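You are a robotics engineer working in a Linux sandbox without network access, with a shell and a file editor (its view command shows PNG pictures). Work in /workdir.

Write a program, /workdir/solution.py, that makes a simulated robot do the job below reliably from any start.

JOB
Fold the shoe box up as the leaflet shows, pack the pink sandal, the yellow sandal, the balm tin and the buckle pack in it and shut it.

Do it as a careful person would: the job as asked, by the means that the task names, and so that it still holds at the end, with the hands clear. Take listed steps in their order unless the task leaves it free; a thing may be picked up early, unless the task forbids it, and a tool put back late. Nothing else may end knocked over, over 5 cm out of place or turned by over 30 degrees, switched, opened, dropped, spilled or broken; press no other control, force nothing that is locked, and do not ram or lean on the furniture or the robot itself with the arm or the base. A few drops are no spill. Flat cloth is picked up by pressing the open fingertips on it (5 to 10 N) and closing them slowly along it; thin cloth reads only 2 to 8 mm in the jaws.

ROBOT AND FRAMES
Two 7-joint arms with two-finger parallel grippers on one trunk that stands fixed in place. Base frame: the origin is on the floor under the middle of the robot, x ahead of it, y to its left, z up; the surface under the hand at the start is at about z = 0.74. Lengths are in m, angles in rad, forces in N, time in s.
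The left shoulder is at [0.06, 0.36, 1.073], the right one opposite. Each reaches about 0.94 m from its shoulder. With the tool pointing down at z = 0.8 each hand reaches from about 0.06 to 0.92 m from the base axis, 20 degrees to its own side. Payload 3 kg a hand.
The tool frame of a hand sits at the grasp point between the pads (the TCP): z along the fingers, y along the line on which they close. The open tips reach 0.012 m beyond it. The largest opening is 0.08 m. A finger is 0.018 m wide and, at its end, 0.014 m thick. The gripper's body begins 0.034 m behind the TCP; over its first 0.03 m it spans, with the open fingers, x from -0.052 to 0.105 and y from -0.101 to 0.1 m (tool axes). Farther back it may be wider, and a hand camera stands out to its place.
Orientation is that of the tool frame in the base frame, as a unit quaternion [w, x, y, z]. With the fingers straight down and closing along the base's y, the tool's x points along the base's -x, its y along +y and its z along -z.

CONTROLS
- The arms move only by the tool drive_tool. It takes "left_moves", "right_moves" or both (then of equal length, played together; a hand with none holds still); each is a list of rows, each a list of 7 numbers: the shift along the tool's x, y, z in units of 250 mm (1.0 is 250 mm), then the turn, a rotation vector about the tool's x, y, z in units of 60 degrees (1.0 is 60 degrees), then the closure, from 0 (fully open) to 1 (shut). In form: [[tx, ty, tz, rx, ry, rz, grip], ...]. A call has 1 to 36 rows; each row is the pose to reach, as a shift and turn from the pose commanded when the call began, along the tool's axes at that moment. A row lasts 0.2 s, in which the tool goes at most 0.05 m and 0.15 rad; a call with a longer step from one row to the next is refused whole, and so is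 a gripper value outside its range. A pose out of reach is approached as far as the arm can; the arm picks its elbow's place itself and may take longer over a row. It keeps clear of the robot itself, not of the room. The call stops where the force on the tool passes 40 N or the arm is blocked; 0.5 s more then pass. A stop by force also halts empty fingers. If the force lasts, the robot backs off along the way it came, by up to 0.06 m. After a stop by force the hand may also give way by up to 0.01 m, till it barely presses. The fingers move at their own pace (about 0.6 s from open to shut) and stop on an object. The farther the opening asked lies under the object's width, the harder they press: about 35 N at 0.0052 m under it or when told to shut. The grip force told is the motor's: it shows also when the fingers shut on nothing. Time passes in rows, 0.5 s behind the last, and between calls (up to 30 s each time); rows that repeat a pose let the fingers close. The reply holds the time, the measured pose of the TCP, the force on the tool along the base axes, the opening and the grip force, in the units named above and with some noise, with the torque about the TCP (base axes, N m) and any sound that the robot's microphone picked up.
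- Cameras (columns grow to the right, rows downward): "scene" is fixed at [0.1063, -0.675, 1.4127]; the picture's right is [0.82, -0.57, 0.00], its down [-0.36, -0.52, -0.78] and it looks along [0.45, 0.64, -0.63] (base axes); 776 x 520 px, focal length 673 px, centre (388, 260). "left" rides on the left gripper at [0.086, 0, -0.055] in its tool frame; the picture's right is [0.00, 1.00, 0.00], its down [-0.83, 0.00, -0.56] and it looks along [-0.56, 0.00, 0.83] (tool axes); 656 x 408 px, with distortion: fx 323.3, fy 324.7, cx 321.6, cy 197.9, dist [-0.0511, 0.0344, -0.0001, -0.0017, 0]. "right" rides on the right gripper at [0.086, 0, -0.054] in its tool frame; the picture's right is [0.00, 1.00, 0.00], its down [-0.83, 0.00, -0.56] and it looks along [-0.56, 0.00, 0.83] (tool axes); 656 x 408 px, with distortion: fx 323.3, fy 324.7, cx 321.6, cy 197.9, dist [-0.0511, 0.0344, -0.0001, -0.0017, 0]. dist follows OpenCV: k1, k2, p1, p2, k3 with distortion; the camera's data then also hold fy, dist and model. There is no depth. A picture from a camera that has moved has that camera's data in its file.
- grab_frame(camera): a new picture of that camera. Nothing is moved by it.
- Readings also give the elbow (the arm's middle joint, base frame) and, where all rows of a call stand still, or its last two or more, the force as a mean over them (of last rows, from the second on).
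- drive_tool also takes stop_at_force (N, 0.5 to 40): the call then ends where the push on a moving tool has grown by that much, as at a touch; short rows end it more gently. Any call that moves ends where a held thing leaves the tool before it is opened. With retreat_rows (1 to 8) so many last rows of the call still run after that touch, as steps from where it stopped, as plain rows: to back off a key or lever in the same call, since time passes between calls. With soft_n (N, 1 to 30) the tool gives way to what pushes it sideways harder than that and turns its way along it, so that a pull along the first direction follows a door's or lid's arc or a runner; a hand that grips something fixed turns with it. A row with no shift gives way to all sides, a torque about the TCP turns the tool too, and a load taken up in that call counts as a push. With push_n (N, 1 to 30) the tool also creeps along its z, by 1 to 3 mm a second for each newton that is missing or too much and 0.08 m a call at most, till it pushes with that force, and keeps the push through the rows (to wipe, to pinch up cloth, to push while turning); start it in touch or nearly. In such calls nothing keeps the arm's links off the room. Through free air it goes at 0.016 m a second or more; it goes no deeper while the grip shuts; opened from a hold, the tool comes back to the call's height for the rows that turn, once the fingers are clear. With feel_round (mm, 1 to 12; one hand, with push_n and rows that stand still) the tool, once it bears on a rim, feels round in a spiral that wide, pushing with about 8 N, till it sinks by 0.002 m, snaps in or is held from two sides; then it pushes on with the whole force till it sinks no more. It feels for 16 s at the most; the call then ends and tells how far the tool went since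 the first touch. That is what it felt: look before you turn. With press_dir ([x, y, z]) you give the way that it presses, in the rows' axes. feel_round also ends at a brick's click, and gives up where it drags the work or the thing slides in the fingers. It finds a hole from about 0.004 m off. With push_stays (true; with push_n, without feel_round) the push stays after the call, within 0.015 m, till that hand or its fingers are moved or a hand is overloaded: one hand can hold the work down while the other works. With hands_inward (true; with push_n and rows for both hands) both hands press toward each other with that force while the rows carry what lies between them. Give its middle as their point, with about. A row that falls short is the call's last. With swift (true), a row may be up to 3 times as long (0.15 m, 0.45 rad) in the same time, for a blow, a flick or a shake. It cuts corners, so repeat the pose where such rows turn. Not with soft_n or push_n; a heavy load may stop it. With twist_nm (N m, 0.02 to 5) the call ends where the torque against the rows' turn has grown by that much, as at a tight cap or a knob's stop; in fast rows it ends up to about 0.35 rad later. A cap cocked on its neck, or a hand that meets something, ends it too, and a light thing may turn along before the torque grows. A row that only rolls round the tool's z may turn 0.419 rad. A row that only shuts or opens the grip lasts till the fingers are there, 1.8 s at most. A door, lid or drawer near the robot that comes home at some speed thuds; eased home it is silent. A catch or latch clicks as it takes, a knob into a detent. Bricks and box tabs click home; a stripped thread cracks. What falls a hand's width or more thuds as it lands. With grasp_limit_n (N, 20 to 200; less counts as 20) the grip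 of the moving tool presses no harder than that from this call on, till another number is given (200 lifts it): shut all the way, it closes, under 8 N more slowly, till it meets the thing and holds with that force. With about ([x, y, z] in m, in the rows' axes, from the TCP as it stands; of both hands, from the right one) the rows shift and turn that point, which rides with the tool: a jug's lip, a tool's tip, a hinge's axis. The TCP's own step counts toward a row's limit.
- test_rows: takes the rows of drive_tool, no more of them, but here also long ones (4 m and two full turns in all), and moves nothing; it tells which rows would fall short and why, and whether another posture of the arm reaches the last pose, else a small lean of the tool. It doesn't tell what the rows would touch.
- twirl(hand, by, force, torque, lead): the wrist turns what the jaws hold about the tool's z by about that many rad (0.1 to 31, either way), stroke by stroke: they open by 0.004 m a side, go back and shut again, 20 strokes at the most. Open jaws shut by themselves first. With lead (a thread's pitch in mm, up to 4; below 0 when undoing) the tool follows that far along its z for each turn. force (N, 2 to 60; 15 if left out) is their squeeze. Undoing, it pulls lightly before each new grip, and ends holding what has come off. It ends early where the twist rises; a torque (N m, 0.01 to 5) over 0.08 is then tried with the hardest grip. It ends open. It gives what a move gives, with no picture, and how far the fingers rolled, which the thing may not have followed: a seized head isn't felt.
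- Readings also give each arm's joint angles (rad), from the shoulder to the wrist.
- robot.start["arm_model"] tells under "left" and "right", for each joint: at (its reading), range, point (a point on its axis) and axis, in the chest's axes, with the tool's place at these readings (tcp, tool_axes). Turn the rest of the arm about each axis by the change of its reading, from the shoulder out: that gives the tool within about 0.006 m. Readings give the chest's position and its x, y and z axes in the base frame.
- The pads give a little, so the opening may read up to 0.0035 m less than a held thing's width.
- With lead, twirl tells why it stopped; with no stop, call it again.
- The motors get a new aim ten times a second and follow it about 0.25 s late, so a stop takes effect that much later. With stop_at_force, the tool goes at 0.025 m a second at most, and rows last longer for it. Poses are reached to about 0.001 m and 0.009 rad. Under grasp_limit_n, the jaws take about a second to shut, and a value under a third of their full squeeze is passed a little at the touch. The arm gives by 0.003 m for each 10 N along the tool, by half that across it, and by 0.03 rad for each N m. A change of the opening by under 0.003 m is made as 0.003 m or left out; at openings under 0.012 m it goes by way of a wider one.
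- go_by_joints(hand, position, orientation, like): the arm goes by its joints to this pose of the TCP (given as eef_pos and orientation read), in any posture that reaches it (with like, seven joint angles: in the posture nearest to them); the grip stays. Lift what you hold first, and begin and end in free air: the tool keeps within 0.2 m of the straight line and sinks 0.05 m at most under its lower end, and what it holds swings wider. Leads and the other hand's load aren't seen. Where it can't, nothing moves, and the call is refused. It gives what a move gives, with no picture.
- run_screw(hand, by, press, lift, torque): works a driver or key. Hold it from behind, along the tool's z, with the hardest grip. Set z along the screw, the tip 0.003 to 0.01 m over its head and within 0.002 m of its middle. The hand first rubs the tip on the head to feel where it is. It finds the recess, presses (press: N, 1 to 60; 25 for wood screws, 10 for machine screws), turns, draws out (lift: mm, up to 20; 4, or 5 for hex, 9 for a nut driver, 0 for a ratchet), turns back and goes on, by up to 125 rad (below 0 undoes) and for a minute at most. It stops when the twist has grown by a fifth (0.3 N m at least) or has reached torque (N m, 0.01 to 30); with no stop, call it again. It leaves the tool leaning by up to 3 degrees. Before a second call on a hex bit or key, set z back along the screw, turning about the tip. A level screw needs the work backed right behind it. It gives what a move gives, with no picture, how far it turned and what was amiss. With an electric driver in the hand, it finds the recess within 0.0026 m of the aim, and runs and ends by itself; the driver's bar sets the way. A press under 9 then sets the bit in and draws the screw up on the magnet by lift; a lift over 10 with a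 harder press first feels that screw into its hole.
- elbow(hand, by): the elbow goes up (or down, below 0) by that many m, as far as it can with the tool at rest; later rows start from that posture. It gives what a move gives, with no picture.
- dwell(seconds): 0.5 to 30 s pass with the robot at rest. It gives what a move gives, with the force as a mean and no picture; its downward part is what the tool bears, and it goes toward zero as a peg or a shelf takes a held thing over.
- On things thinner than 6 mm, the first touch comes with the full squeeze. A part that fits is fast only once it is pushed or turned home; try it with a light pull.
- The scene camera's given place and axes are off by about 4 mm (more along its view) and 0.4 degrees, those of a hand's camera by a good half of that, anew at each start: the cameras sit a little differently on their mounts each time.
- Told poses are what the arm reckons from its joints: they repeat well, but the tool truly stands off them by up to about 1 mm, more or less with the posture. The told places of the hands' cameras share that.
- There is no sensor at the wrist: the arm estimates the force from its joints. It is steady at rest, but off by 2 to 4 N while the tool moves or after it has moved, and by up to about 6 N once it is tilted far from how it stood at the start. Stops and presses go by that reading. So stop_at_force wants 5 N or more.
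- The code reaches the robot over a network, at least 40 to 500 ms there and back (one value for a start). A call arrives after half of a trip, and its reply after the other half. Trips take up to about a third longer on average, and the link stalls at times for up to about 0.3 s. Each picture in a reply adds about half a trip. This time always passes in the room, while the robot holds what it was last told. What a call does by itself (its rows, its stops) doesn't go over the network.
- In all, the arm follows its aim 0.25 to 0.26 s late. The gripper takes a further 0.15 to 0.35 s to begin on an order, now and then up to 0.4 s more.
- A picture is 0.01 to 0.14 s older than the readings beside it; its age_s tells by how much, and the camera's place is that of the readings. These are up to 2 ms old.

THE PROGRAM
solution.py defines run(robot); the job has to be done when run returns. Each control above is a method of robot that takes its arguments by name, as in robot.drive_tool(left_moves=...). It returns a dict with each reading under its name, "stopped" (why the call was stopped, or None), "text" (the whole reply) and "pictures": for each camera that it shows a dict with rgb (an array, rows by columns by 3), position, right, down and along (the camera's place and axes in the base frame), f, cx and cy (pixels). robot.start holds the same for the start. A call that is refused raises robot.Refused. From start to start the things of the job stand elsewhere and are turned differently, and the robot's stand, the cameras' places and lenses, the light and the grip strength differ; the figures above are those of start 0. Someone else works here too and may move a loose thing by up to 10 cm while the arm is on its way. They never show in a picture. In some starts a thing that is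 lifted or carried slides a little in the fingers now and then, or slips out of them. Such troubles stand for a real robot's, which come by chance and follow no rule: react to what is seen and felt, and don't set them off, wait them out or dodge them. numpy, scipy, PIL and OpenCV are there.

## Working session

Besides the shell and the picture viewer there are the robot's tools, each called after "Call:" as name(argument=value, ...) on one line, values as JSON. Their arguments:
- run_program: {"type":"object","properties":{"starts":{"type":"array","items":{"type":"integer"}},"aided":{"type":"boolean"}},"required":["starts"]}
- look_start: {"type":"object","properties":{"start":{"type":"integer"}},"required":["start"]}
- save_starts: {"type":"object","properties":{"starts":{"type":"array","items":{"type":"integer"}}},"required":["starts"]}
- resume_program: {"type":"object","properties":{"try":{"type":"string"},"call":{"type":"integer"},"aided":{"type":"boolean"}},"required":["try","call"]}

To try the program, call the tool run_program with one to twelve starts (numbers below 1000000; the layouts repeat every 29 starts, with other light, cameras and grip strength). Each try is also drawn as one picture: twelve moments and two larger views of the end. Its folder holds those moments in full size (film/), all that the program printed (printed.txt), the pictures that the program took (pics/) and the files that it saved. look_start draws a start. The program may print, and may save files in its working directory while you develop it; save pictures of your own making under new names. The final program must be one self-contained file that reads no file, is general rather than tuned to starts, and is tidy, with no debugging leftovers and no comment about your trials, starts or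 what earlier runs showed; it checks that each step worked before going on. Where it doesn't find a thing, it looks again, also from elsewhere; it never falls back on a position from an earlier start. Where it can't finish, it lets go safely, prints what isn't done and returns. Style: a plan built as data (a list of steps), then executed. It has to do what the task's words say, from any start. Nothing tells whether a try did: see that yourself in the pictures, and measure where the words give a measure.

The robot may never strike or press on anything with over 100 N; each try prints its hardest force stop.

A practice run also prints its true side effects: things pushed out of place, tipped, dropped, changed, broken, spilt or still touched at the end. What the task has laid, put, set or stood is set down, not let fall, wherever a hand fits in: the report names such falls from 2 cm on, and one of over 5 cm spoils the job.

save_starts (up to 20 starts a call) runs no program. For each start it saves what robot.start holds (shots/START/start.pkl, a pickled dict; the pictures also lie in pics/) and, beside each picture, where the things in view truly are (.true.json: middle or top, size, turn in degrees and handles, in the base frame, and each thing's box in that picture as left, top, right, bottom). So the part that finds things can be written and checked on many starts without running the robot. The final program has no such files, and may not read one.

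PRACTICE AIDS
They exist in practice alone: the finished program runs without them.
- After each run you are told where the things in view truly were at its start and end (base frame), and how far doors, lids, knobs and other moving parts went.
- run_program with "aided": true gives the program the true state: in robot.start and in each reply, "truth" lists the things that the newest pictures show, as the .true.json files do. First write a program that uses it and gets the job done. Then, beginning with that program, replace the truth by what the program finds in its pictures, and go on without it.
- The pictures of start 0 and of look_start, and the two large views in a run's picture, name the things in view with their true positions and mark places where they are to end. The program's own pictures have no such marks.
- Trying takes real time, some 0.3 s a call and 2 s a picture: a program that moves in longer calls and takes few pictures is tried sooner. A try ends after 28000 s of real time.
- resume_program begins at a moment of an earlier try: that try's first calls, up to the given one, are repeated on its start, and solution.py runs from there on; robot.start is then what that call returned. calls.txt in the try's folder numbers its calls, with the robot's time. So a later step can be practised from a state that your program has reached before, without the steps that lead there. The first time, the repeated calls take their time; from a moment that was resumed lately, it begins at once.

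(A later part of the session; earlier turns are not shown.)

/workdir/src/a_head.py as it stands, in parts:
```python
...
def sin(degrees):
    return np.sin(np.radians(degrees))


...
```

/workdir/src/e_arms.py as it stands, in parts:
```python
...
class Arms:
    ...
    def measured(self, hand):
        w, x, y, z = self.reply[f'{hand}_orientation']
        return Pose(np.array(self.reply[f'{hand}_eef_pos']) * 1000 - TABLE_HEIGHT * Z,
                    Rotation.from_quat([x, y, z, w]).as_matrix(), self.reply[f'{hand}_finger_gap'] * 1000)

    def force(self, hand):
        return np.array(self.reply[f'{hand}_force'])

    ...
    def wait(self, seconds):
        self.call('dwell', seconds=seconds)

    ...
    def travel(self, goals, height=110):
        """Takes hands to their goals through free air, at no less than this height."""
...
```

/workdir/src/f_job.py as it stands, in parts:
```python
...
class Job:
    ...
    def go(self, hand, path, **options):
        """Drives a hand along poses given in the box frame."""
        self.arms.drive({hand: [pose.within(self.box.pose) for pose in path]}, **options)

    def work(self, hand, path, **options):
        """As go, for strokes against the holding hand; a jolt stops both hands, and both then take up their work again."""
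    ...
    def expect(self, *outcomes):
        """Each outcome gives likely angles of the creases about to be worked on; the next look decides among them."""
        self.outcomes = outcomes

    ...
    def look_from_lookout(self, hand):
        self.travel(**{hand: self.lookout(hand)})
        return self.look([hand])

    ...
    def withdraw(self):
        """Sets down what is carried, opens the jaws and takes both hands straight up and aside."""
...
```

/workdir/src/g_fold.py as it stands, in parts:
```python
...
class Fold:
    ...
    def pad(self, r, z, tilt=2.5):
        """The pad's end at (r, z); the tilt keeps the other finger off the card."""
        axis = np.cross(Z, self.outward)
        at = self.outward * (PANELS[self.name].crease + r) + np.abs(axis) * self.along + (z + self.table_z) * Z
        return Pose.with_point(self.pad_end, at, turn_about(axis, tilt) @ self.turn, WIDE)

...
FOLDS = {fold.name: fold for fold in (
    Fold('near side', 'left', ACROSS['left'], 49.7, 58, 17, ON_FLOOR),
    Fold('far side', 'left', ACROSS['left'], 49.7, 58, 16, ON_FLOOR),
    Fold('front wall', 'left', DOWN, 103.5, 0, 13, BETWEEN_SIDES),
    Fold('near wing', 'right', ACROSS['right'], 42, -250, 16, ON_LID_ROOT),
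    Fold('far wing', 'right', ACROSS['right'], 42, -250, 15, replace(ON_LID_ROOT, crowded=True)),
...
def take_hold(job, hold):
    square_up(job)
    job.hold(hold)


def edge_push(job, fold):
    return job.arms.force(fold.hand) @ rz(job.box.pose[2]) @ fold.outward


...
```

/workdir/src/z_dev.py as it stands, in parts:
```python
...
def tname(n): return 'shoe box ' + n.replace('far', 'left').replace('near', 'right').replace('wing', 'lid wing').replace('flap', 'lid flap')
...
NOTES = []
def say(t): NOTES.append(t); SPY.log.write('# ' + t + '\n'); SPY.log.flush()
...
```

```bash
cd /workdir; grep -h "^T " runs/084_*/notes.txt runs/085_*/notes.txt | cut -c1-230; cat src/c_box.py | head -90
```

```text
T near side load 13 tilt 2.5 ups None:  d14.2 F13 held 6 rest 0.6 slide [ 5.5  1.  -1.5]
T near side load 12 tilt 2.5 ups 3: 12,5 d9.5 F9 held 6 rest 0.0 slide [ 4.7  0.4 -1. ]
T near side load 9 tilt 2.5 ups 3: 11,5 d9.5 F11 held 6 rest 0.2 slide [ 4.3  0.5 -1. ]
T near side load 15 tilt 2.5 ups 3: 10,3 14,5 14,6 d14.0 F13 held 6 rest 0.3 slide [ 6.3  0.2 -1.2]
T near side load 12 tilt 2.5 ups 5: 14,10 d10.0 F10 held 6 rest 0.3 slide [ 5.  -0.  -1.1]
T near side load 12 tilt 2.5 ups 2: 11,4 d9.5 F10 held 6 rest 0.3 slide [ 4.8  0.8 -0.9]
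T near side load 12 tilt 8 ups 3: 9,0 9,2 9,3 10,0 d17.1 F1 held 0 rest 0.0 slide [ 7.   0.4 -3. ]
T near side load 13 tilt 2.5 ups None:  d13.6 F14 held 6 rest 0.0 slide [ 6.1  0.8 -1.3]
T near side load 12 tilt 2.5 ups 3: 10,0 10,3 11,1 13,3 d14.0 F14 held 6 rest 0.0 slide [ 6.4  0.6 -1.5]
T near side load 9 tilt 2.5 ups 3: 8,-0 d9.5 F1 held 0 rest 0.0 slide [ 4.8  0.5 -1.1]
T near side load 15 tilt 2.5 ups 3: 10,0 11,1 5,1 10,2 d21.4 F12 held 6 rest 0.0 slide [13.4  0.1 -2.6]
T near side load 12 tilt 2.5 ups 5: 10,1 12,2 d11.5 F12 held 4 rest 0.0 slide [ 5.7  0.8 -1.2]
T near side load 12 tilt 2.5 ups 2: 12,2 d9.5 F10 held 6 rest 0.0 slide [ 4.7  1.9 -0.9]
T near side load 12 tilt 8 ups 3: 4,-1 9,1 10,0 9,0 d17.8 F1 held 0 rest 0.0 slide [ 8.4  2.6 -2.5]
T near side load 13 tilt 2.5 ups None:  d16.0 F1 held 0 rest 0.3 slide [ 6.5 -0.6 -2. ]
T near side load 12 tilt 2.5 ups 3: 12,7 d9.5 F10 held 6 rest 0.6 slide [ 4.3  0.9 -0.7]
T near side load 9 tilt 2.5 ups 3: 11,6 d9.5 F10 held 6 rest 0.4 slide [ 4.1  1.1 -0.7]
T near side load 15 tilt 2.5 ups 3: 11,6 14,7 d12.4 F12 held 6 rest 0.5 slide [ 5.5  0.3 -1. ]
T near side load 12 tilt 2.5 ups 5: 11,6 d10.0 F11 held 6 rest 1.0 slide [ 4.4  1.3 -0.8]
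T near side load 12 tilt 2.5 ups 2: 9,3 12,4 d11.2 F1 held 0 rest 0.0 slide [ 6.5  2.1 -1.3]
T near side load 12 tilt 8 ups 3: 9,1 4,3 6,2 6,4 d20.8 F0 held 0 rest 0.0 slide [12.2  3.5 -3.7]
T near side load 13 tilt 2.5 ups None:  d13.3 F13 held 6 rest 0.8 slide [ 5.9  0.6 -1.2]
T near side load 12 tilt 2.5 ups 3: 13,7 d9.5 F1 held 0 rest 0.1 slide [ 5.   0.5 -1.3]
T near side load 9 tilt 2.5 ups 3: 11,5 d9.5 F10 held 6 rest 0.4 slide [ 4.8  1.  -0.7]
T near side load 15 tilt 2.5 ups 3: 12,8 15,9 d11.4 F0 held 0 rest 0.1 slide [ 5.9  0.1 -1.4]
T near side load 12 tilt 2.5 ups 5: 10,4 12,5 d11.5 F11 held 1 rest 0.0 slide [ 5.6 -0.1 -1.3]
T near side load 12 tilt 2.5 ups 2: 10,6 11,4 14,6 d12.5 F10 held 1 rest 0.1 slide [ 6.   0.2 -1.4]
T near side load 12 tilt 8 ups 3: 9,5 9,4 9,2 11,2 d16.7 F0 held 0 rest 0.3 slide [ 7.1  0.2 -2.7]
T L12 t2.5 p-1 z0 0.8 [0.1 e0.0 N13,6 t1.7] [0.5 e0.3 N8,-2 t1.8] [2.0 e1.8 N11,-4 t1.7] [4.1 e4.2 N12,-3 t1.7] [5.7 e5.7 N13,-4 t1.7] [7.2 e7.0 N13,-4 t1.5] [1.3 e0.1 N-0,-1 t2.3]
T L12 t1.5 p-1 z0 0.8 [0.4 e0.0 N13,7 t1.5] [0.8 e0.7 N10,0 t1.0] [2.6 e2.3 N11,-2 t0.8] [3.5 e3.4 N14,-2 t0.7] [5.6 e5.3 N13,-2 t0.7] [7.5 e7.3 N13,-2 t0.7] [1.8 e0.5 N-1,1 t1.3]
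T L8 t2.5 p-1 z0 0.7 [0.0 e0.0 N14,5 t1.7] [0.8 e0.9 N10,-2 t1.9] [2.6 e2.6 N10,-3 t1.9] [4.5 e4.5 N10,-4 t1.9] [6.6 e6.7 N11,-4 t1.9] [7.9 e8.0 N11,-4 t1.9] [2.3 e0.3 N-1,-1 t2.3]
T L16 t2.5 p-1 z0 0.7 [0.1 e0.2 N18,9 t1.8] [0.2 e0.4 N13,-0 t1.8] [2.4 e2.3 N14,-3 t1.8] [3.9 e4.2 N15,-3 t1.7] [5.4 e5.5 N17,-2 t1.6] [7.5 e7.5 N17,-3 t1.6] [1.7 e0.3 N0,-0 t2.5]
T L12 t2.5 p-2.5 z0 0.7 [0.3 e0.0 N14,10 t1.7] [0.5 e0.4 N8,-1 t1.9] [2.7 e2.5 N12,0 t2.0] [4.4 e4.2 N12,-1 t2.0] [6.5 e6.4 N11,-1 t2.0] [8.4 e8.1 N11,-2 t1.9] [1.8 e0.1 N0,0 t2.5]
T L12 t0.5 p-1 z0 1.3 [0.5 e0.1 N14,7 t0.8] [1.2 e0.8 N10,-0 t0.5] [2.3 e1.7 N11,-1 t0.2] [5.8 e1.0 N0,-0 t0.6]
T L12 t2.5 p0 z0 0.8 [-0.1 e-0.0 N12,5 t1.8] [0.7 e0.6 N10,-1 t2.1] [2.5 e2.6 N10,-2 t2.1] [4.4 e4.4 N13,-2 t2.0] [6.5 e6.6 N13,-3 t2.0] [8.6 e8.5 N14,-1 t2.1] [1.8 e0.9 N-1,-3 t2.7]
T L12 t1.5 p-2.5 z0 0.8 [-0.2 e-0.0 N16,11 t1.7] [1.0 e0.9 N9,-2 t1.3] [2.5 e2.6 N12,-2 t1.1] [3.8 e4.1 N12,-2 t1.1] [6.3 e6.3 N12,-4 t1.1] [8.3 e8.2 N14,-3 t1.0] [2.0 e0.6 N1,0 t1.5]
T L6 t2.5 p-0.5 z0 0.9 [-0.2 e-0.0 N13,2 t2.0] [0.9 e0.8 N12,-2 t2.2] [3.0 e2.9 N10,-3 t2.3] [4.9 e4.8 N11,-4 t2.3] [6.6 e6.7 N10,-4 t2.3] [8.8 e8.6 N10,-4 t2.3] [2.0 e1.1 N-1,-1 t2.6]
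T L12 t2.5 p-1 z0 0.7 [-0.0 e0.0 N11,7 t1.8] [0.7 e1.0 N9,-0 t1.9] [2.0 e2.1 N11,-1 t1.9] [4.1 e4.1 N11,-2 t1.7] [5.9 e5.9 N12,-2 t1.7] [7.7 e7.6 N13,-1 t1.6] [1.2 e0.1 N-0,-0 t2.4]
T L12 t1.5 p-1 z0 0.8 [0.3 e0.0 N11,9 t1.4] [1.2 e0.9 N10,2 t1.0] [2.9 e2.6 N10,-0 t0.7] [4.0 e4.0 N12,-0 t0.6] [6.4 e6.2 N12,-2 t0.6] [8.1 e7.9 N13,-2 t0.6] [1.9 e0.0 N-2,-1 t1.3]
T L8 t2.5 p-1 z0 0.6 [0.1 e-0.0 N13,7 t1.8] [1.1 e0.9 N7,-2 t1.8] [2.5 e2.4 N8,-2 t1.8] [4.3 e4.0 N10,-3 t1.7] [6.2 e5.9 N10,-3 t1.7] [8.3 e7.9 N10,-2 t1.7] [1.4 e0.4 N-1,-0 t2.4]
T L16 t2.5 p-1 z0 0.7 [0.2 e0.0 N16,8 t1.7] [0.6 e0.4 N12,0 t1.7] [1.9 e1.7 N13,-1 t1.6] [3.6 e3.6 N14,-0 t1.5] [5.1 e5.1 N14,-2 t1.4] [7.3 e7.4 N15,-2 t1.4] [1.2 e0.1 N-1,-0 t2.3]
T L12 t2.5 p-2.5 z0 0.9 [-0.1 e0.0 N12,10 t1.8] [1.0 e1.0 N7,-0 t1.8] [2.2 e2.3 N11,-1 t1.8] [4.2 e4.2 N11,-2 t1.7] [6.1 e6.1 N11,-2 t1.7] [7.7 e7.8 N12,-3 t1.6] [1.4 e0.4 N-0,-1 t2.3]
T L12 t0.5 p-1 z0 1.4 [0.9 e0.0 N13,11 t0.6] [1.4 e0.6 N11,5 t0.3] [3.8 e0.3 N1,0 t0.3]
T L12 t2.5 p0 z0 0.6 [0.2 e-0.0 N12,4 t1.8] [0.7 e0.5 N10,-1 t1.8] [1.9 e1.6 N12,-0 t1.7] [3.8 e3.6 N12,-1 t1.7] [5.3 e5.1 N13,-1 t1.7] [7.7 e7.6 N13,-1 t1.7] [1.4 e0.2 N-2,0 t2.4]
T L12 t1.5 p-2.5 z0 0.9 [-0.2 e-0.0 N13,11 t1.7] [1.0 e1.0 N9,0 t1.1] [2.5 e2.5 N10,-2 t0.9] [3.9 e4.1 N9,-2 t0.8] [6.1 e6.0 N11,-2 t0.8] [8.1 e7.9 N13,-3 t0.7] [1.3 e0.7 N-1,0 t1.5]
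T L6 t2.5 p-0.5 z0 0.8 [0.1 e0.0 N9,3 t1.8] [0.7 e0.8 N8,-0 t2.0] [2.2 e2.5 N7,-2 t2.0] [4.1 e4.3 N7,-2 t2.1] [6.4 e6.3 N7,-3 t2.1] [8.4 e-0.0 N8,-2 t2.1] [1.2 e-0.0 N-1,0 t2.5]


# ---------------------------------------------------------------------------------------------------- the box

HALF_CARD = 1.5
FAR, NEAR = 1, -1


@dataclass
class Panel:
    """A piece of the blank, in the flat blank's (u, v)."""
    parent: str
    outward: np.ndarray     # from its crease toward its free edge
    crease: float           # the crease's distance from the box's middle
    outline: np.ndarray
    cuts: list              # the outline's sides that are cut edges


def blank_panels():
    def mirrored(half):
        return half + [(-u, v) for u, v in reversed(half)]

    panels = {
        'floor': Panel(None, Z, 0, rectangle(-106.5, 106.5, -81.5, 81.5), []),
        'front wall': Panel('floor', Y, 81.5, rectangle(-107.4, 107.4, 81.5, 130.5), [1, 3]),
        'wall top': Panel('front wall', Y, 130.5, rectangle(-104, 104, 130.5, 137.3), []),
        'inner wall': Panel('wall top', Y, 137.3, vec(*mirrored(
            [(104, 137.3), (101, 185), (77, 185), (75, 188), (43, 188), (41, 185)])), [0, 1, 3, 5, 7, 9, 10]),
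        'back wall': Panel('floor', -Y, 81.5, rectangle(-106, 106, -130.7, -81.5), [1, 3]),
        'lid': Panel('back wall', -Y, 130.7, rectangle(-102, 102, -283.7, -130.7), []),
        'flap': Panel('lid', -Y, 283.7, vec(*mirrored([(97.3, -283.7), (85.7, -324.4)])), [0, 1, 2]),
    }
    for end, name in ((FAR, 'far'), (NEAR, 'near')):
        flip = vec(end, 1)
        panels[f'{name} side'] = Panel('floor', end * X, 106.5, flip * rectangle(106.5, 155.7, -78.5, 78.5), [1])
        panels[f'{name} front ear'] = Panel(f'{name} side', Y, 78.5, flip * vec(
            (110, 78.5), (153.7, 78.5), (153.7, 119), (143.3, 138.7), (110, 138.7)), [1, 2, 3])
        panels[f'{name} back ear'] = Panel(f'{name} side', -Y, 78.5, flip * vec(
            (110, -78.5), (153.7, -78.5), (153.7, -116), (143, -134.6), (110, -134.6)), [1, 2, 3])
        panels[f'{name} wing'] = Panel('lid', end * X, 102, flip * vec(
            (102, -135.5), (109.5, -138), (119, -144), (130.5, -157.5), (143.2, -181), (143.2, -261), (102, -277.4)),
            [1, 2, 3, 4, 5])
    return panels


PANELS = blank_panels()


def edge_marks():
    """Points along the blank's cut edges and creases: panel, crease ('' at a cut), place, direction, outward normal."""
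    marks = []

    def along_edge(panel, crease, a, b, outward):
        length = np.linalg.norm(b - a)
        for s in np.linspace(3, length - 3, max(2, int(length / 4))):
            marks.append((panel, crease, (*(a + s * (b - a) / length), HALF_CARD), (*(b - a) / length, 0), outward))

    for name, panel in PANELS.items():
        sense = np.sign(cv2.contourArea(panel.outline.astype(np.float32), oriented=True))
        for side in panel.cuts:
            a, b = np.roll(panel.outline, -side, axis=0)[:2]
            along_edge(name, '', a, b, sense * vec(b[1] - a[1], a[0] - b[0], 0) / np.linalg.norm(b - a))
        if panel.parent:
            a, b = panel.outline[np.abs(panel.outline @ panel.outward[:2] - panel.crease) < 0.1]
            for owner, outward in ((name, -panel.outward), (panel.parent, panel.outward)):
                along_edge(owner, name, a + outward[:2], b + outward[:2], outward)
    return [np.array(column) for column in zip(*marks)]


MARK_PANEL, MARK_CREASE, MARK_PLACE, MARK_ALONG, MARK_OUT = edge_marks()
MARKS_OF = {name: np.flatnonzero(MARK_PANEL == name) for name in PANELS}


class Box:
    """Where the box stands and how far each of its creases is folded."""

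    def __init__(self, pose, angles=None):
        self.pose = np.array(pose, float)
        self.angles = dict(angles or dict.fromkeys(PANELS, 0.0))

    def varied(self, names, values):
        """A copy with the pose and the named creases' angles taken from values."""
        return Box(values[:3], self.angles | dict(zip(names, values[3:])))

    def values(self, names):
        return np.r_[self.pose, [self.angles[name] for name in names]]

    def frames(self):
        """For each panel the turn and shift that take its flat coordinates into the room."""
        frames = {None: (rz(self.pose[2]), vec(*self.pose[:2], 0))}
```

```bash
cd /workdir; cat build.py; grep -H "^3 @" runs/08[36]_start{5,15,26}/notes.txt runs/083_start3/notes.txt; head -3 runs/08[45]_*/notes.txt | cut -c1-150; cat tmp/sub.py
```

```text
#!/usr/bin/env python3
# build.py final | build.py [last=N] [from=RUN:STEP[,RUN:STEP..]] [call=N] [step=K] [peek=1] [extra=file]
import sys, glob, pickle, base64, zlib
parts = sorted(glob.glob('/workdir/src/[a-y]_*.py')); s = ''.join(open(p).read() for p in parts)
if sys.argv[1:] != ['final']:
    s += open('/workdir/src/z_dev.py').read(); a = dict(x.split('=') for x in sys.argv[1:])
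    if 'last' in a: s += f"LAST = {a['last']}\n"
    if 'peek' in a: s += 'PEEKING = True\n'
    if 'extra' in a: s += open(a['extra']).read()
    if 'from' in a:
        sts = []
        for item in a['from'].split(','):
            run, step = item.split(':'); d = sorted(glob.glob(f'/workdir/runs/{run}*'), key=len)[0]; st = pickle.load(open(d + '/states.pkl', 'rb'))['states'][int(step)]
            if 'call' in a: st['n'] = int(a['call']); st['aim'] = {}
            if 'step' in a: st['step'] = int(a['step'])
            st['clock'] = ([float(l.split()[1][:-1]) for l in open(d + '/log.txt') if l[0].isdigit() and ' pic ' not in l and int(l.split()[0]) <= st['n']] or [st.get('clock', 0)])[-1]
            sts.append(st); print('resume', d.split('/')[-1], 'call', st['n'])
        s += f"RESUME = {base64.b64encode(zlib.compress(pickle.dumps(sts)))!r}\n"
else: s = ''.join(l for l in s.splitlines(True) if not l.lstrip().startswith('PEEK('))
open('/workdir/solution.py', 'w').write(s); compile(s, 'solution.py', 'exec')
runs/083_start5/notes.txt:3 @37 70s prise up the near side
runs/086_start5/notes.txt:3 @37 70s prise up the near side
runs/083_start15/notes.txt:3 @25 40s prise up the near side
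runs/086_start15/notes.txt:3 @25 40s prise up the near side
runs/083_start26/notes.txt:3 @39 66s prise up the near side
runs/086_start26/notes.txt:3 @48 84s prise up the near side
runs/083_start3/notes.txt:3 @39 58s prise up the near side
==> runs/084_start15/notes.txt <==
0 @0 0s find the blank and the things
   box [430.9 124.6  31.2] work [472.  80.  -4.] edge 248 margin 13
1 @10 11s make room for folding

==> runs/084_start5/notes.txt <==
0 @0 0s find the blank and the things
   box [436.3  91.  -28.7] work [474.  80.  -6.] edge 250 margin 16
1 @10 12s make room for folding

==> runs/085_start3/notes.txt <==
0 @0 0s find the blank and the things
   box [541.4  88.4   3.7] work [494.  80.   0.] edge 298 margin 26
1 @10 10s make room for folding

==> runs/085_start5/notes.txt <==
0 @0 0s find the blank and the things
   box [436.4  91.  -28.7] work [478.  80.  -6.] edge 250 margin 12
1 @10 12s make room for folding
def sub(path, a, b, n=1):
    path = '/workdir/src/' + path; s = open(path).read(); assert a in s, (path, a); open(path, 'w').write(s.replace(a, b) if n == 0 else s.replace(a, b, n))
def cut(path, a, b, new):
    path = '/workdir/src/' + path; s = open(path).read(); i = s.index(a); j = s.index(b, i) if b else len(s); open(path, 'w').write(s[:i] + new + s[j:])
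```

```bash
cd /workdir; cat > tmp/ex_edge.py <<'EOF'
def AFTER(job):
    def trial(name, load, tilt, peak, dwell, flatten, along=58, press=-1):
        fold = replace(FOLDS[name], along=along); take_hold(job, fold.hold); length, hand, depth = fold.length, fold.hand, 7
        job.travel(**{hand: fold.pad(length + 6, 70, tilt)})
        job.go(hand, [fold.pad(length + 6, z, tilt) for z in (15, 6, 3, 2, 1, 0, -1, -2, -2)])
        felt = job.arms.measured(hand)
        fold = replace(fold, table_z=float(np.clip((felt.place + felt.turn @ fold.pad_end)[2], -2, 2)))
        o = []
        def note():
            SPY.fresh = {}; SPY.grab_frame(camera=hand); m = job.arms.measured(hand); a = SPY.fresh.get(tname(name), {}).get('now', -99)
            tip = (m.place + m.turn @ fold.pad_end)[2] - fold.table_z
            o.append(f'[{tip:.1f} e{49.7 * sin(a):.1f} N{edge_push(job, fold):.0f},{job.arms.force(hand)[2]:.1f}]')
        job.work(hand, [fold.pad(length + r, press, tilt) for r in (5, *range(3, -depth - 1, -1))])
        for _ in range(3):
            lacking = load - edge_push(job, fold)
            if lacking < 1: break
            depth += np.clip(lacking / 1.5, 1.5, 3); job.work(hand, [fold.pad(length - depth, press, tilt)], step=1)
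        note()
        for z in list(range(2, peak - 1, 3)) + [peak]:
            depth += np.clip(0.7 + (load - edge_push(job, fold)) / 2.5, 0, 2)
            job.work(hand, [fold.pad(np.sqrt(length ** 2 - z ** 2) - depth, z, tilt)], step=1.5)
            if edge_push(job, fold) < 4: o.append(f'POP at {z}'); break
        else:
            note()
            if dwell: job.arms.wait(dwell); note()
            job.go(hand, [fold.pad(np.sqrt(length ** 2 - z ** 2) - depth + 1, z, tilt) for z in np.arange(peak - 2, 2.5, -2)] + [fold.pad(length - depth + d, 2.5, tilt) for d in (1, 2, 3, 4, 5, 6, 8, 12)]); note()
        job.go(hand, [fold.pad(length - depth + 12, 20, tilt)])
        job.expect({name: 1}); job.look_from_lookout(hand); o.append(NOTES.pop().split()[-1])
        if flatten: job.travel(**{hand: fold.pad(length - 14, 40)}); job.go(hand, [fold.pad(length - 14, z) for z in (12, 6, 4, 3, 2, 1.5, 1.5, 1.5, 30)])
        say(f'T {name[:3]} L{load} t{tilt} peak{peak} dwell{dwell} {" ".join(o)}')
        job.withdraw()
    for name in ('near side', 'far side'):
      for args in ((10, 2.2, 7, 0, True), (10, 2.2, 7, 15, False), (10, 2.2, 10, 10, False), (10, 2.2, 14, 5, False), (10, 2.2, 20, 0, False)):
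            try: trial(name, *args)
            except Trouble as t: say(f'T trouble {t}'[:80]); job.withdraw()
EOF
./build.py last=2 extra=tmp/ex_edge.py
```

```text
(no output)
```

Call:
run_program(starts=[5,15,26], aided=true)

```text
start 5: the program ran to its end; ended at 548 s after 296 calls; force stops 0; side effects: none; picture: runs/087_start5/film.png
truly, at the start (base frame, m): shoe box middle [0.437, 0.092, 0.741], turned 151.0 degrees; pink sandal middle [0.351, 0.378, 0.76], turned 91.0 degrees; shoe box inside top [0.436, 0.09, 0.743], turned 151.0 degrees; yellow sandal middle [0.302, -0.383, 0.76], turned 53.0 degrees; balm tin middle [0.429, 0.372, 0.75], turned 76.0 degrees; buckle pack middle [0.476, -0.248, 0.751], turned -82.0 degrees; box leaflet middle [0.771, -0.071, 0.873], turned -98.0 degrees; shoe box left back ear middle [0.501, -0.064, 0.741], turned to 0.0 degrees (shut 90.0, open 0.0); shoe box inner wall middle [0.514, 0.234, 0.741], turned to -0.0 degrees (shut 90.0, open 0.0); shoe box left lid wing middle [0.442, -0.151, 0.741], turned to 0.0 degrees (shut 90.0, open 0.0); shoe box wall top middle [0.501, 0.21, 0.741], turned to -0.0 degrees (shut 90.0, open 0.0); shoe box left side middle [0.552, 0.029, 0.741], turned to 0.0 degrees (shut 90.0, open 0.0); shoe box front wall middle [0.488, 0.185, 0.741], turned to -0.0 degrees (shut 90.0, open 0.0); shoe box left front ear middle [0.603, 0.123, 0.741], turned to -0.0 degrees (shut 90.0, open 0.0); shoe box right front ear middle [0.373, 0.249, 0.741], turned to -0.0 degrees (shut 90.0, open 0.0); shoe box back wall middle [0.386, -0.001, 0.741], turned to -0.0 degrees (shut 90.0, open 0.0)
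truly, at the end (base frame, m): shoe box middle [0.466, 0.094, 0.742], turned 178.0 degrees; pink sandal middle [0.351, 0.378, 0.76], turned 91.0 degrees; shoe box inside top [0.466, 0.092, 0.743], turned 178.0 degrees; yellow sandal middle [0.302, -0.383, 0.76], turned 53.0 degrees; balm tin middle [0.429, 0.372, 0.75], turned 76.0 degrees; shoe box inner wall middle [0.471, 0.255, 0.742], turned to -0.0 degrees (shut 90.0, open 0.0); shoe box lid flap middle [0.456, -0.21, 0.742], turned to 0.0 degrees (shut 90.0, open 0.0); shoe box wall top middle [0.47, 0.228, 0.742], turned to -0.0 degrees (shut 90.0, open 0.0); shoe box front wall middle [0.469, 0.2, 0.742], turned to 0.0 degrees (shut 90.0, open 0.0); shoe box lid middle [0.459, -0.114, 0.741], turned to 0.0 degrees (shut 90.0, open 0.0); shoe box right front ear middle [0.338, 0.205, 0.744], turned to -0.0 degrees (shut 90.0, open 0.0); shoe box left front ear middle [0.6, 0.197, 0.745], turned to 0.0 degrees (shut 90.0, open 0.0); shoe box right lid wing middle [0.338, -0.113, 0.742], turned to 0.0 degrees (shut 90.0, open 0.0); shoe box left lid wing middle [0.58, -0.121, 0.742], turned to 0.0 degrees (shut 90.0, open 0.0); shoe box back wall middle [0.463, -0.013, 0.742], turned to -0.0 degrees (shut 90.0, open 0.0); shoe box right side middle [0.335, 0.098, 0.744], turned to 6.4 degrees (shut 90.0, open 0.0)
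truly, parts that move: shoe box left back ear turns from 90 (shut) to 0 (open) degrees: 0 at the start, 0 to 0.1 on the way, 0.1 at the end; shoe box inner wall turns from 90 (shut) to 0 (open) degrees: -0 at the start, -0 to -0 on the way, -0 at the end; shoe box left lid wing turns from 90 (shut) to 0 (open) degrees: 0 at the start, 0 to 0 on the way, 0 at the end; shoe box wall top turns from 90 (shut) to 0 (open) degrees: -0 at the start, -0 to -0 on the way, -0 at the end; shoe box left side turns from 90 (shut) to 0 (open) degrees: 0 at the start, 0 to 30.6 on the way, 9.3 at the end; shoe box front wall turns from 90 (shut) to 0 (open) degrees: -0 at the start, -0 to 0.2 on the way, 0 at the end; shoe box left front ear turns from 90 (shut) to 0 (open) degrees: -0 at the start, -0 to -0 on the way, 0 at the end; shoe box right front ear turns from 90 (shut) to 0 (open) degrees: -0 at the start, -0 to -0 on the way, -0 at the end
T far L10 t2.2 peak20 dwell0 [0.4 e5.8 N12,0.9] [20.6 e25.3 N10,0.0] [1.9 e8.0 N-1,0.5] fs=10(9) in step 2, 0 troubles, 607s real

start 15: the program ran to its end; ended at 458 s after 285 calls; force stops 0; side effects: none; picture: runs/087_start15/film.png
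truly, at the start (base frame, m): shoe box middle [0.431, 0.125, 0.741], turned -149.0 degrees; pink sandal middle [0.334, 0.388, 0.76], turned 12.0 degrees; shoe box inside top [0.432, 0.124, 0.743], turned -149.0 degrees; yellow sandal middle [0.358, -0.315, 0.76], turned -106.0 degrees; balm tin middle [0.576, 0.348, 0.75], turned 38.0 degrees; buckle pack middle [0.565, -0.357, 0.751], turned -54.0 degrees; shoe box left front ear middle [0.488, 0.285, 0.741], turned to -0.0 degrees (shut 90.0, open 0.0); shoe box left side middle [0.543, 0.193, 0.741], turned to 0.0 degrees (shut 90.0, open 0.0); shoe box lid flap middle [0.589, -0.135, 0.741], turned to 0.0 degrees (shut 90.0, open 0.0); box leaflet middle [0.79, 0.112, 0.873], turned -84.0 degrees; shoe box left back ear middle [0.598, 0.103, 0.741], turned to 0.0 degrees (shut 90.0, open 0.0); shoe box lid middle [0.539, -0.052, 0.741], turned to 0.0 degrees (shut 90.0, open 0.0); shoe box front wall middle [0.376, 0.216, 0.741], turned to -0.0 degrees (shut 90.0, open 0.0); shoe box wall top middle [0.362, 0.24, 0.741], turned to -0.0 degrees (shut 90.0, open 0.0); shoe box inner wall middle [0.347, 0.263, 0.741], turned to -0.0 degrees (shut 90.0, open 0.0); shoe box right lid wing middle [0.437, -0.118, 0.741], turned to 0.0 degrees (shut 90.0, open 0.0)
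truly, at the end (base frame, m): shoe box middle [0.469, 0.091, 0.742], turned 179.0 degrees; pink sandal middle [0.334, 0.388, 0.76], turned 12.0 degrees; shoe box inside top [0.469, 0.09, 0.743], turned 179.0 degrees; yellow sandal middle [0.358, -0.315, 0.76], turned -106.0 degrees; balm tin middle [0.576, 0.348, 0.75], turned 38.0 degrees; shoe box inner wall middle [0.472, 0.253, 0.742], turned to -0.0 degrees (shut 90.0, open 0.0); shoe box wall top middle [0.472, 0.226, 0.742], turned to -0.0 degrees (shut 90.0, open 0.0); shoe box lid flap middle [0.463, -0.212, 0.742], turned to 0.0 degrees (shut 90.0, open 0.0); shoe box front wall middle [0.471, 0.198, 0.742], turned to 0.0 degrees (shut 90.0, open 0.0); shoe box lid middle [0.465, -0.116, 0.742], turned to -0.0 degrees (shut 90.0, open 0.0); shoe box left front ear middle [0.602, 0.196, 0.746], turned to 0.0 degrees (shut 90.0, open 0.0); shoe box right front ear middle [0.34, 0.202, 0.744], turned to 0.0 degrees (shut 90.0, open 0.0); shoe box left lid wing middle [0.586, -0.121, 0.742], turned to 0.0 degrees (shut 90.0, open 0.0); shoe box right lid wing middle [0.344, -0.116, 0.742], turned to 0.0 degrees (shut 90.0, open 0.0); shoe box back wall middle [0.467, -0.015, 0.742], turned to 0.0 degrees (shut 90.0, open 0.0); shoe box left side middle [0.6, 0.089, 0.746], turned to 10.8 degrees (shut 90.0, open 0.0)
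truly, parts that move: shoe box left front ear turns from 90 (shut) to 0 (open) degrees: -0 at the start, -0 to -0 on the way, 0 at the end; shoe box left side turns from 90 (shut) to 0 (open) degrees: 0 at the start, 0 to 32.6 on the way, 10.8 at the end; shoe box lid flap turns from 90 (shut) to 0 (open) degrees: 0 at the start, 0 to 0 on the way, 0 at the end; shoe box left back ear turns from 90 (shut) to 0 (open) degrees: 0 at the start, 0 to 0.2 on the way, 0.2 at the end; shoe box lid turns from 90 (shut) to 0 (open) degrees: 0 at the start, 0 to 0.1 on the way, -0 at the end; shoe box front wall turns from 90 (shut) to 0 (open) degrees: -0 at the start, -0 to 0.1 on the way, 0 at the end; shoe box wall top turns from 90 (shut) to 0 (open) degrees: -0 at the start, -0 to -0 on the way, -0 at the end; shoe box inner wall turns from 90 (shut) to 0 (open) degrees: -0 at the start, -0 to -0 on the way, -0 at the end
T far L10 t2.2 peak20 dwell0 [0.6 e6.7 N11,0.0] [21.9 e26.8 N10,-0.8] [3.0 e9.3 N-1,-1.5] fs=12(11) in step 2, 0 troubles, 531s real

start 26: the program ran to its end; ended at 474 s after 283 calls; force stops 0; side effects: none; picture: runs/087_start26/film.png
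truly, at the start (base frame, m): shoe box middle [0.516, -0.081, 0.741], turned 153.0 degrees; pink sandal middle [0.754, 0.349, 0.76], turned -157.0 degrees; shoe box inside top [0.516, -0.082, 0.743], turned 153.0 degrees; yellow sandal middle [0.561, -0.476, 0.76], turned -147.0 degrees; balm tin middle [0.721, 0.181, 0.75], turned -39.0 degrees; buckle pack middle [0.648, -0.329, 0.751], turned -112.0 degrees; shoe box inner wall middle [0.589, 0.064, 0.741], turned to -0.0 degrees (shut 90.0, open 0.0); shoe box wall top middle [0.577, 0.039, 0.741], turned to -0.0 degrees (shut 90.0, open 0.0); shoe box front wall middle [0.564, 0.014, 0.741], turned to -0.0 degrees (shut 90.0, open 0.0); shoe box right front ear middle [0.448, 0.074, 0.741], turned to -0.0 degrees (shut 90.0, open 0.0); shoe box lid middle [0.423, -0.266, 0.741], turned to -0.0 degrees (shut 90.0, open 0.0); shoe box back wall middle [0.469, -0.176, 0.741], turned to -0.0 degrees (shut 90.0, open 0.0); shoe box left lid wing middle [0.53, -0.323, 0.741], turned to 0.0 degrees (shut 90.0, open 0.0); shoe box lid flap middle [0.38, -0.352, 0.741], turned to 0.0 degrees (shut 90.0, open 0.0); shoe box left back ear middle [0.586, -0.234, 0.741], turned to 0.0 degrees (shut 90.0, open 0.0); shoe box right lid wing middle [0.314, -0.214, 0.741], turned to 0.0 degrees (shut 90.0, open 0.0)
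truly, at the end (base frame, m): shoe box middle [0.544, 0.101, 0.742], turned 180.0 degrees; pink sandal middle [0.754, 0.349, 0.76], turned -157.0 degrees; shoe box inside top [0.544, 0.099, 0.743], turned 180.0 degrees; balm tin middle [0.761, 0.219, 0.75], turned -9.0 degrees; shoe box inner wall middle [0.545, 0.262, 0.742], turned to -0.0 degrees (shut 90.0, open 0.0); shoe box wall top middle [0.544, 0.235, 0.742], turned to -0.0 degrees (shut 90.0, open 0.0); shoe box lid flap middle [0.542, -0.203, 0.742], turned to 0.0 degrees (shut 90.0, open 0.0); shoe box front wall middle [0.544, 0.207, 0.742], turned to 0.0 degrees (shut 90.0, open 0.0); shoe box lid middle [0.543, -0.106, 0.742], turned to -0.0 degrees (shut 90.0, open 0.0); shoe box left front ear middle [0.675, 0.208, 0.746], turned to 0.0 degrees (shut 90.0, open 0.0); shoe box right front ear middle [0.413, 0.209, 0.744], turned to -0.0 degrees (shut 90.0, open 0.0); shoe box right lid wing middle [0.422, -0.109, 0.742], turned to 0.0 degrees (shut 90.0, open 0.0); shoe box left lid wing middle [0.663, -0.11, 0.742], turned to 0.0 degrees (shut 90.0, open 0.0); shoe box back wall middle [0.543, -0.005, 0.742], turned to 0.0 degrees (shut 90.0, open 0.0); shoe box left side middle [0.674, 0.1, 0.746], turned to 11.7 degrees (shut 90.0, open 0.0); shoe box right side middle [0.413, 0.102, 0.744], turned to 5.0 degrees (shut 90.0, open 0.0)
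truly, parts that move: shoe box inner wall turns from 90 (shut) to 0 (open) degrees: -0 at the start, -0 to -0 on the way, -0 at the end; shoe box wall top turns from 90 (shut) to 0 (open) degrees: -0 at the start, -0 to -0 on the way, -0 at the end; shoe box front wall turns from 90 (shut) to 0 (open) degrees: -0 at the start, -0 to -0 on the way, 0 at the end; shoe box right front ear turns from 90 (shut) to 0 (open) degrees: -0 at the start, -0 to -0 on the way, -0 at the end; shoe box lid turns from 90 (shut) to 0 (open) degrees: -0 at the start, -0 to 0.1 on the way, -0 at the end; shoe box back wall turns from 90 (shut) to 0 (open) degrees: -0 at the start, -0 to -0 on the way, 0 at the end; shoe box left lid wing turns from 90 (shut) to 0 (open) degrees: 0 at the start, 0 to 0 on the way, 0 at the end; shoe box lid flap turns from 90 (shut) to 0 (open) degrees: 0 at the start, 0 to 0 on the way, 0 at the end
T far L10 t2.2 peak20 dwell0 [0.7 e7.1 N10,2.0] [21.8 e28.2 N9,0.8] [2.9 e10.1 N0,0.5] fs=14(12) in step 2, 0 troubles, 544s real
```

```bash
cd /workdir; grep -h "^T " runs/087_*/notes.txt | cut -c1-200
```

```text
T nea L10 t2.2 peak7 dwell0 [-0.0 e0.0 N10,6.6] [5.1 e4.9 N10,-1.8] [3.0 e1.2 N0,-1.6] ns=3(1)
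T nea L10 t2.2 peak7 dwell15 [0.1 e0.0 N12,8.6] [5.0 e5.0 N10,-1.9] [5.5 e5.4 N7,-2.0] [2.7 e1.2 N-1,-0.8] ns=2(1)
T nea L10 t2.2 peak10 dwell10 [0.3 e1.0 N12,7.5] [8.1 e9.2 N10,-1.9] [8.7 e9.3 N9,-2.6] [3.1 e1.2 N-1,-1.3] ns=2(1)
T nea L10 t2.2 peak14 dwell5 [-0.1 e0.9 N10,3.5] [12.3 e13.3 N12,-2.4] [12.7 e13.4 N10,-2.3] [3.3 e3.0 N-1,-0.4] ns=5(4)
T nea L10 t2.2 peak20 dwell0 [0.2 e3.0 N12,8.1] [19.2 e22.3 N10,-1.6] [3.0 e5.4 N-1,0.3] ns=7(6)
T far L10 t2.2 peak7 dwell0 [0.0 e0.0 N11,0.2] [7.2 e7.5 N11,-2.1] [2.3 e1.1 N-0,-0.4] fs=2(1)
T far L10 t2.2 peak7 dwell15 [-0.2 e0.2 N10,-0.9] [7.5 e8.0 N10,-2.5] [7.4 e7.8 N9,-2.3] [2.7 e1.2 N-0,-0.9] fs=2(1)
T far L10 t2.2 peak10 dwell10 [0.0 e1.1 N11,-0.7] [10.8 e12.1 N11,-3.1] [10.5 e11.8 N9,-2.4] [2.5 e1.0 N-1,-1.2] fs=2(1)
T far L10 t2.2 peak14 dwell5 [0.1 e0.9 N12,-0.8] [14.9 e15.9 N14,-1.6] [14.8 e15.9 N12,-1.3] [2.6 e4.5 N0,-0.1] fs=6(5)
T far L10 t2.2 peak20 dwell0 [0.6 e6.7 N11,0.0] [21.9 e26.8 N10,-0.8] [3.0 e9.3 N-1,-1.5] fs=12(11)
T nea L10 t2.2 peak7 dwell0 [0.0 e0.0 N11,5.1] [4.9 e5.0 N11,-1.2] [3.4 e1.1 N-1,1.0] ns=2(1)
T nea L10 t2.2 peak7 dwell15 [-0.0 e0.0 N11,6.5] [5.6 e5.5 N11,-2.2] [5.7 e5.5 N9,-2.3] [2.7 e1.2 N0,-0.9] ns=2(1)
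T nea L10 t2.2 peak10 dwell10 [-0.2 e1.1 N15,9.2] [6.9 e8.3 N11,-3.9] [7.2 e8.3 N10,-4.2] [2.2 e1.2 N1,-1.5] ns=2(1)
T nea L10 t2.2 peak14 dwell5 [0.1 e1.0 N12,5.4] [11.4 e12.5 N10,-2.7] [12.1 e12.9 N9,-3.1] [2.3 e1.1 N1,-0.2] ns=2(1)
T nea L10 t2.2 peak20 dwell0 [-0.1 e0.8 N10,5.7] [18.9 e19.9 N10,-0.6] [3.3 e4.2 N0,0.1] ns=6(5)
T far L10 t2.2 peak7 dwell0 [0.7 e0.5 N12,-0.7] [8.1 e8.0 N11,-2.0] [2.2 e1.1 N-2,-0.7] fs=3(1)
T far L10 t2.2 peak7 dwell15 [0.5 e0.6 N12,-0.5] [7.4 e7.5 N11,-2.7] [7.5 e7.4 N9,-2.1] [2.1 e1.1 N-0,0.0] fs=3(1)
T far L10 t2.2 peak10 dwell10 [2.1 e3.1 N12,-1.0] [11.8 e12.9 N13,-3.1] [11.9 e13.0 N12,-2.7] [2.8 e3.9 N-1,-1.0] fs=6(4)
T far L10 t2.2 peak14 dwell5 [0.9 e4.7 N12,-0.1] [14.4 e18.1 N12,-2.0] [14.6 e18.3 N11,-1.5] [2.4 e6.4 N-2,-1.1] fs=9(7)
T far L10 t2.2 peak20 dwell0 [0.7 e7.1 N10,2.0] [21.8 e28.2 N9,0.8] [2.9 e10.1 N0,0.5] fs=14(12)
T nea L10 t2.2 peak7 dwell0 [0.1 e0.0 N11,7.8] [5.1 e5.1 N11,-2.8] [2.5 e1.1 N-2,0.8] ns=2(1)
T nea L10 t2.2 peak7 dwell15 [-0.1 e-0.0 N11,5.5] [4.8 e4.7 N10,-0.9] [4.7 e4.8 N8,-0.9] [2.2 e1.2 N-1,0.5] ns=1(1)
T nea L10 t2.2 peak10 dwell10 [-0.1 e1.0 N11,6.0] [8.8 e9.7 N10,-3.2] [8.8 e9.7 N8,-3.1] [2.7 e1.1 N-1,0.2] ns=1(1)
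T nea L10 t2.2 peak14 dwell5 [0.1 e1.0 N11,6.4] [12.0 e13.1 N11,-3.2] [12.2 e13.3 N10,-2.8] [2.9 e3.2 N-1,0.6] ns=4(4)
T nea L10 t2.2 peak20 dwell0 [0.1 e2.9 N13,7.4] [18.2 e21.3 N13,0.2] [2.2 e5.5 N-1,-0.3] ns=6(6)
T far L10 t2.2 peak7 dwell0 [0.3 e0.3 N11,-0.9] [7.2 e7.5 N11,-2.3] [2.5 e1.2 N-2,-0.5] fs=2(1)
T far L10 t2.2 peak7 dwell15 [1.4 e1.5 N10,-1.3] [8.9 e9.1 N10,-1.9] [8.8 e9.0 N9,-1.6] [2.8 e0.7 N-0,-0.4] fs=1(1)
T far L10 t2.2 peak10 dwell10 [0.9 e1.4 N11,-0.5] [10.8 e11.5 N11,-4.0] [10.8 e11.5 N10,-3.5] [2.9 e1.1 N-1,0.1] fs=2(1)
T far L10 t2.2 peak14 dwell5 [0.7 e1.4 N11,-1.7] [15.0 e16.1 N12,-3.0] [14.8 e16.1 N10,-2.5] [3.7 e4.6 N-1,-0.4] fs=6(5)
T far L10 t2.2 peak20 dwell0 [0.4 e5.8 N12,0.9] [20.6 e25.3 N10,0.0] [1.9 e8.0 N-1,0.5] fs=10(9)
```

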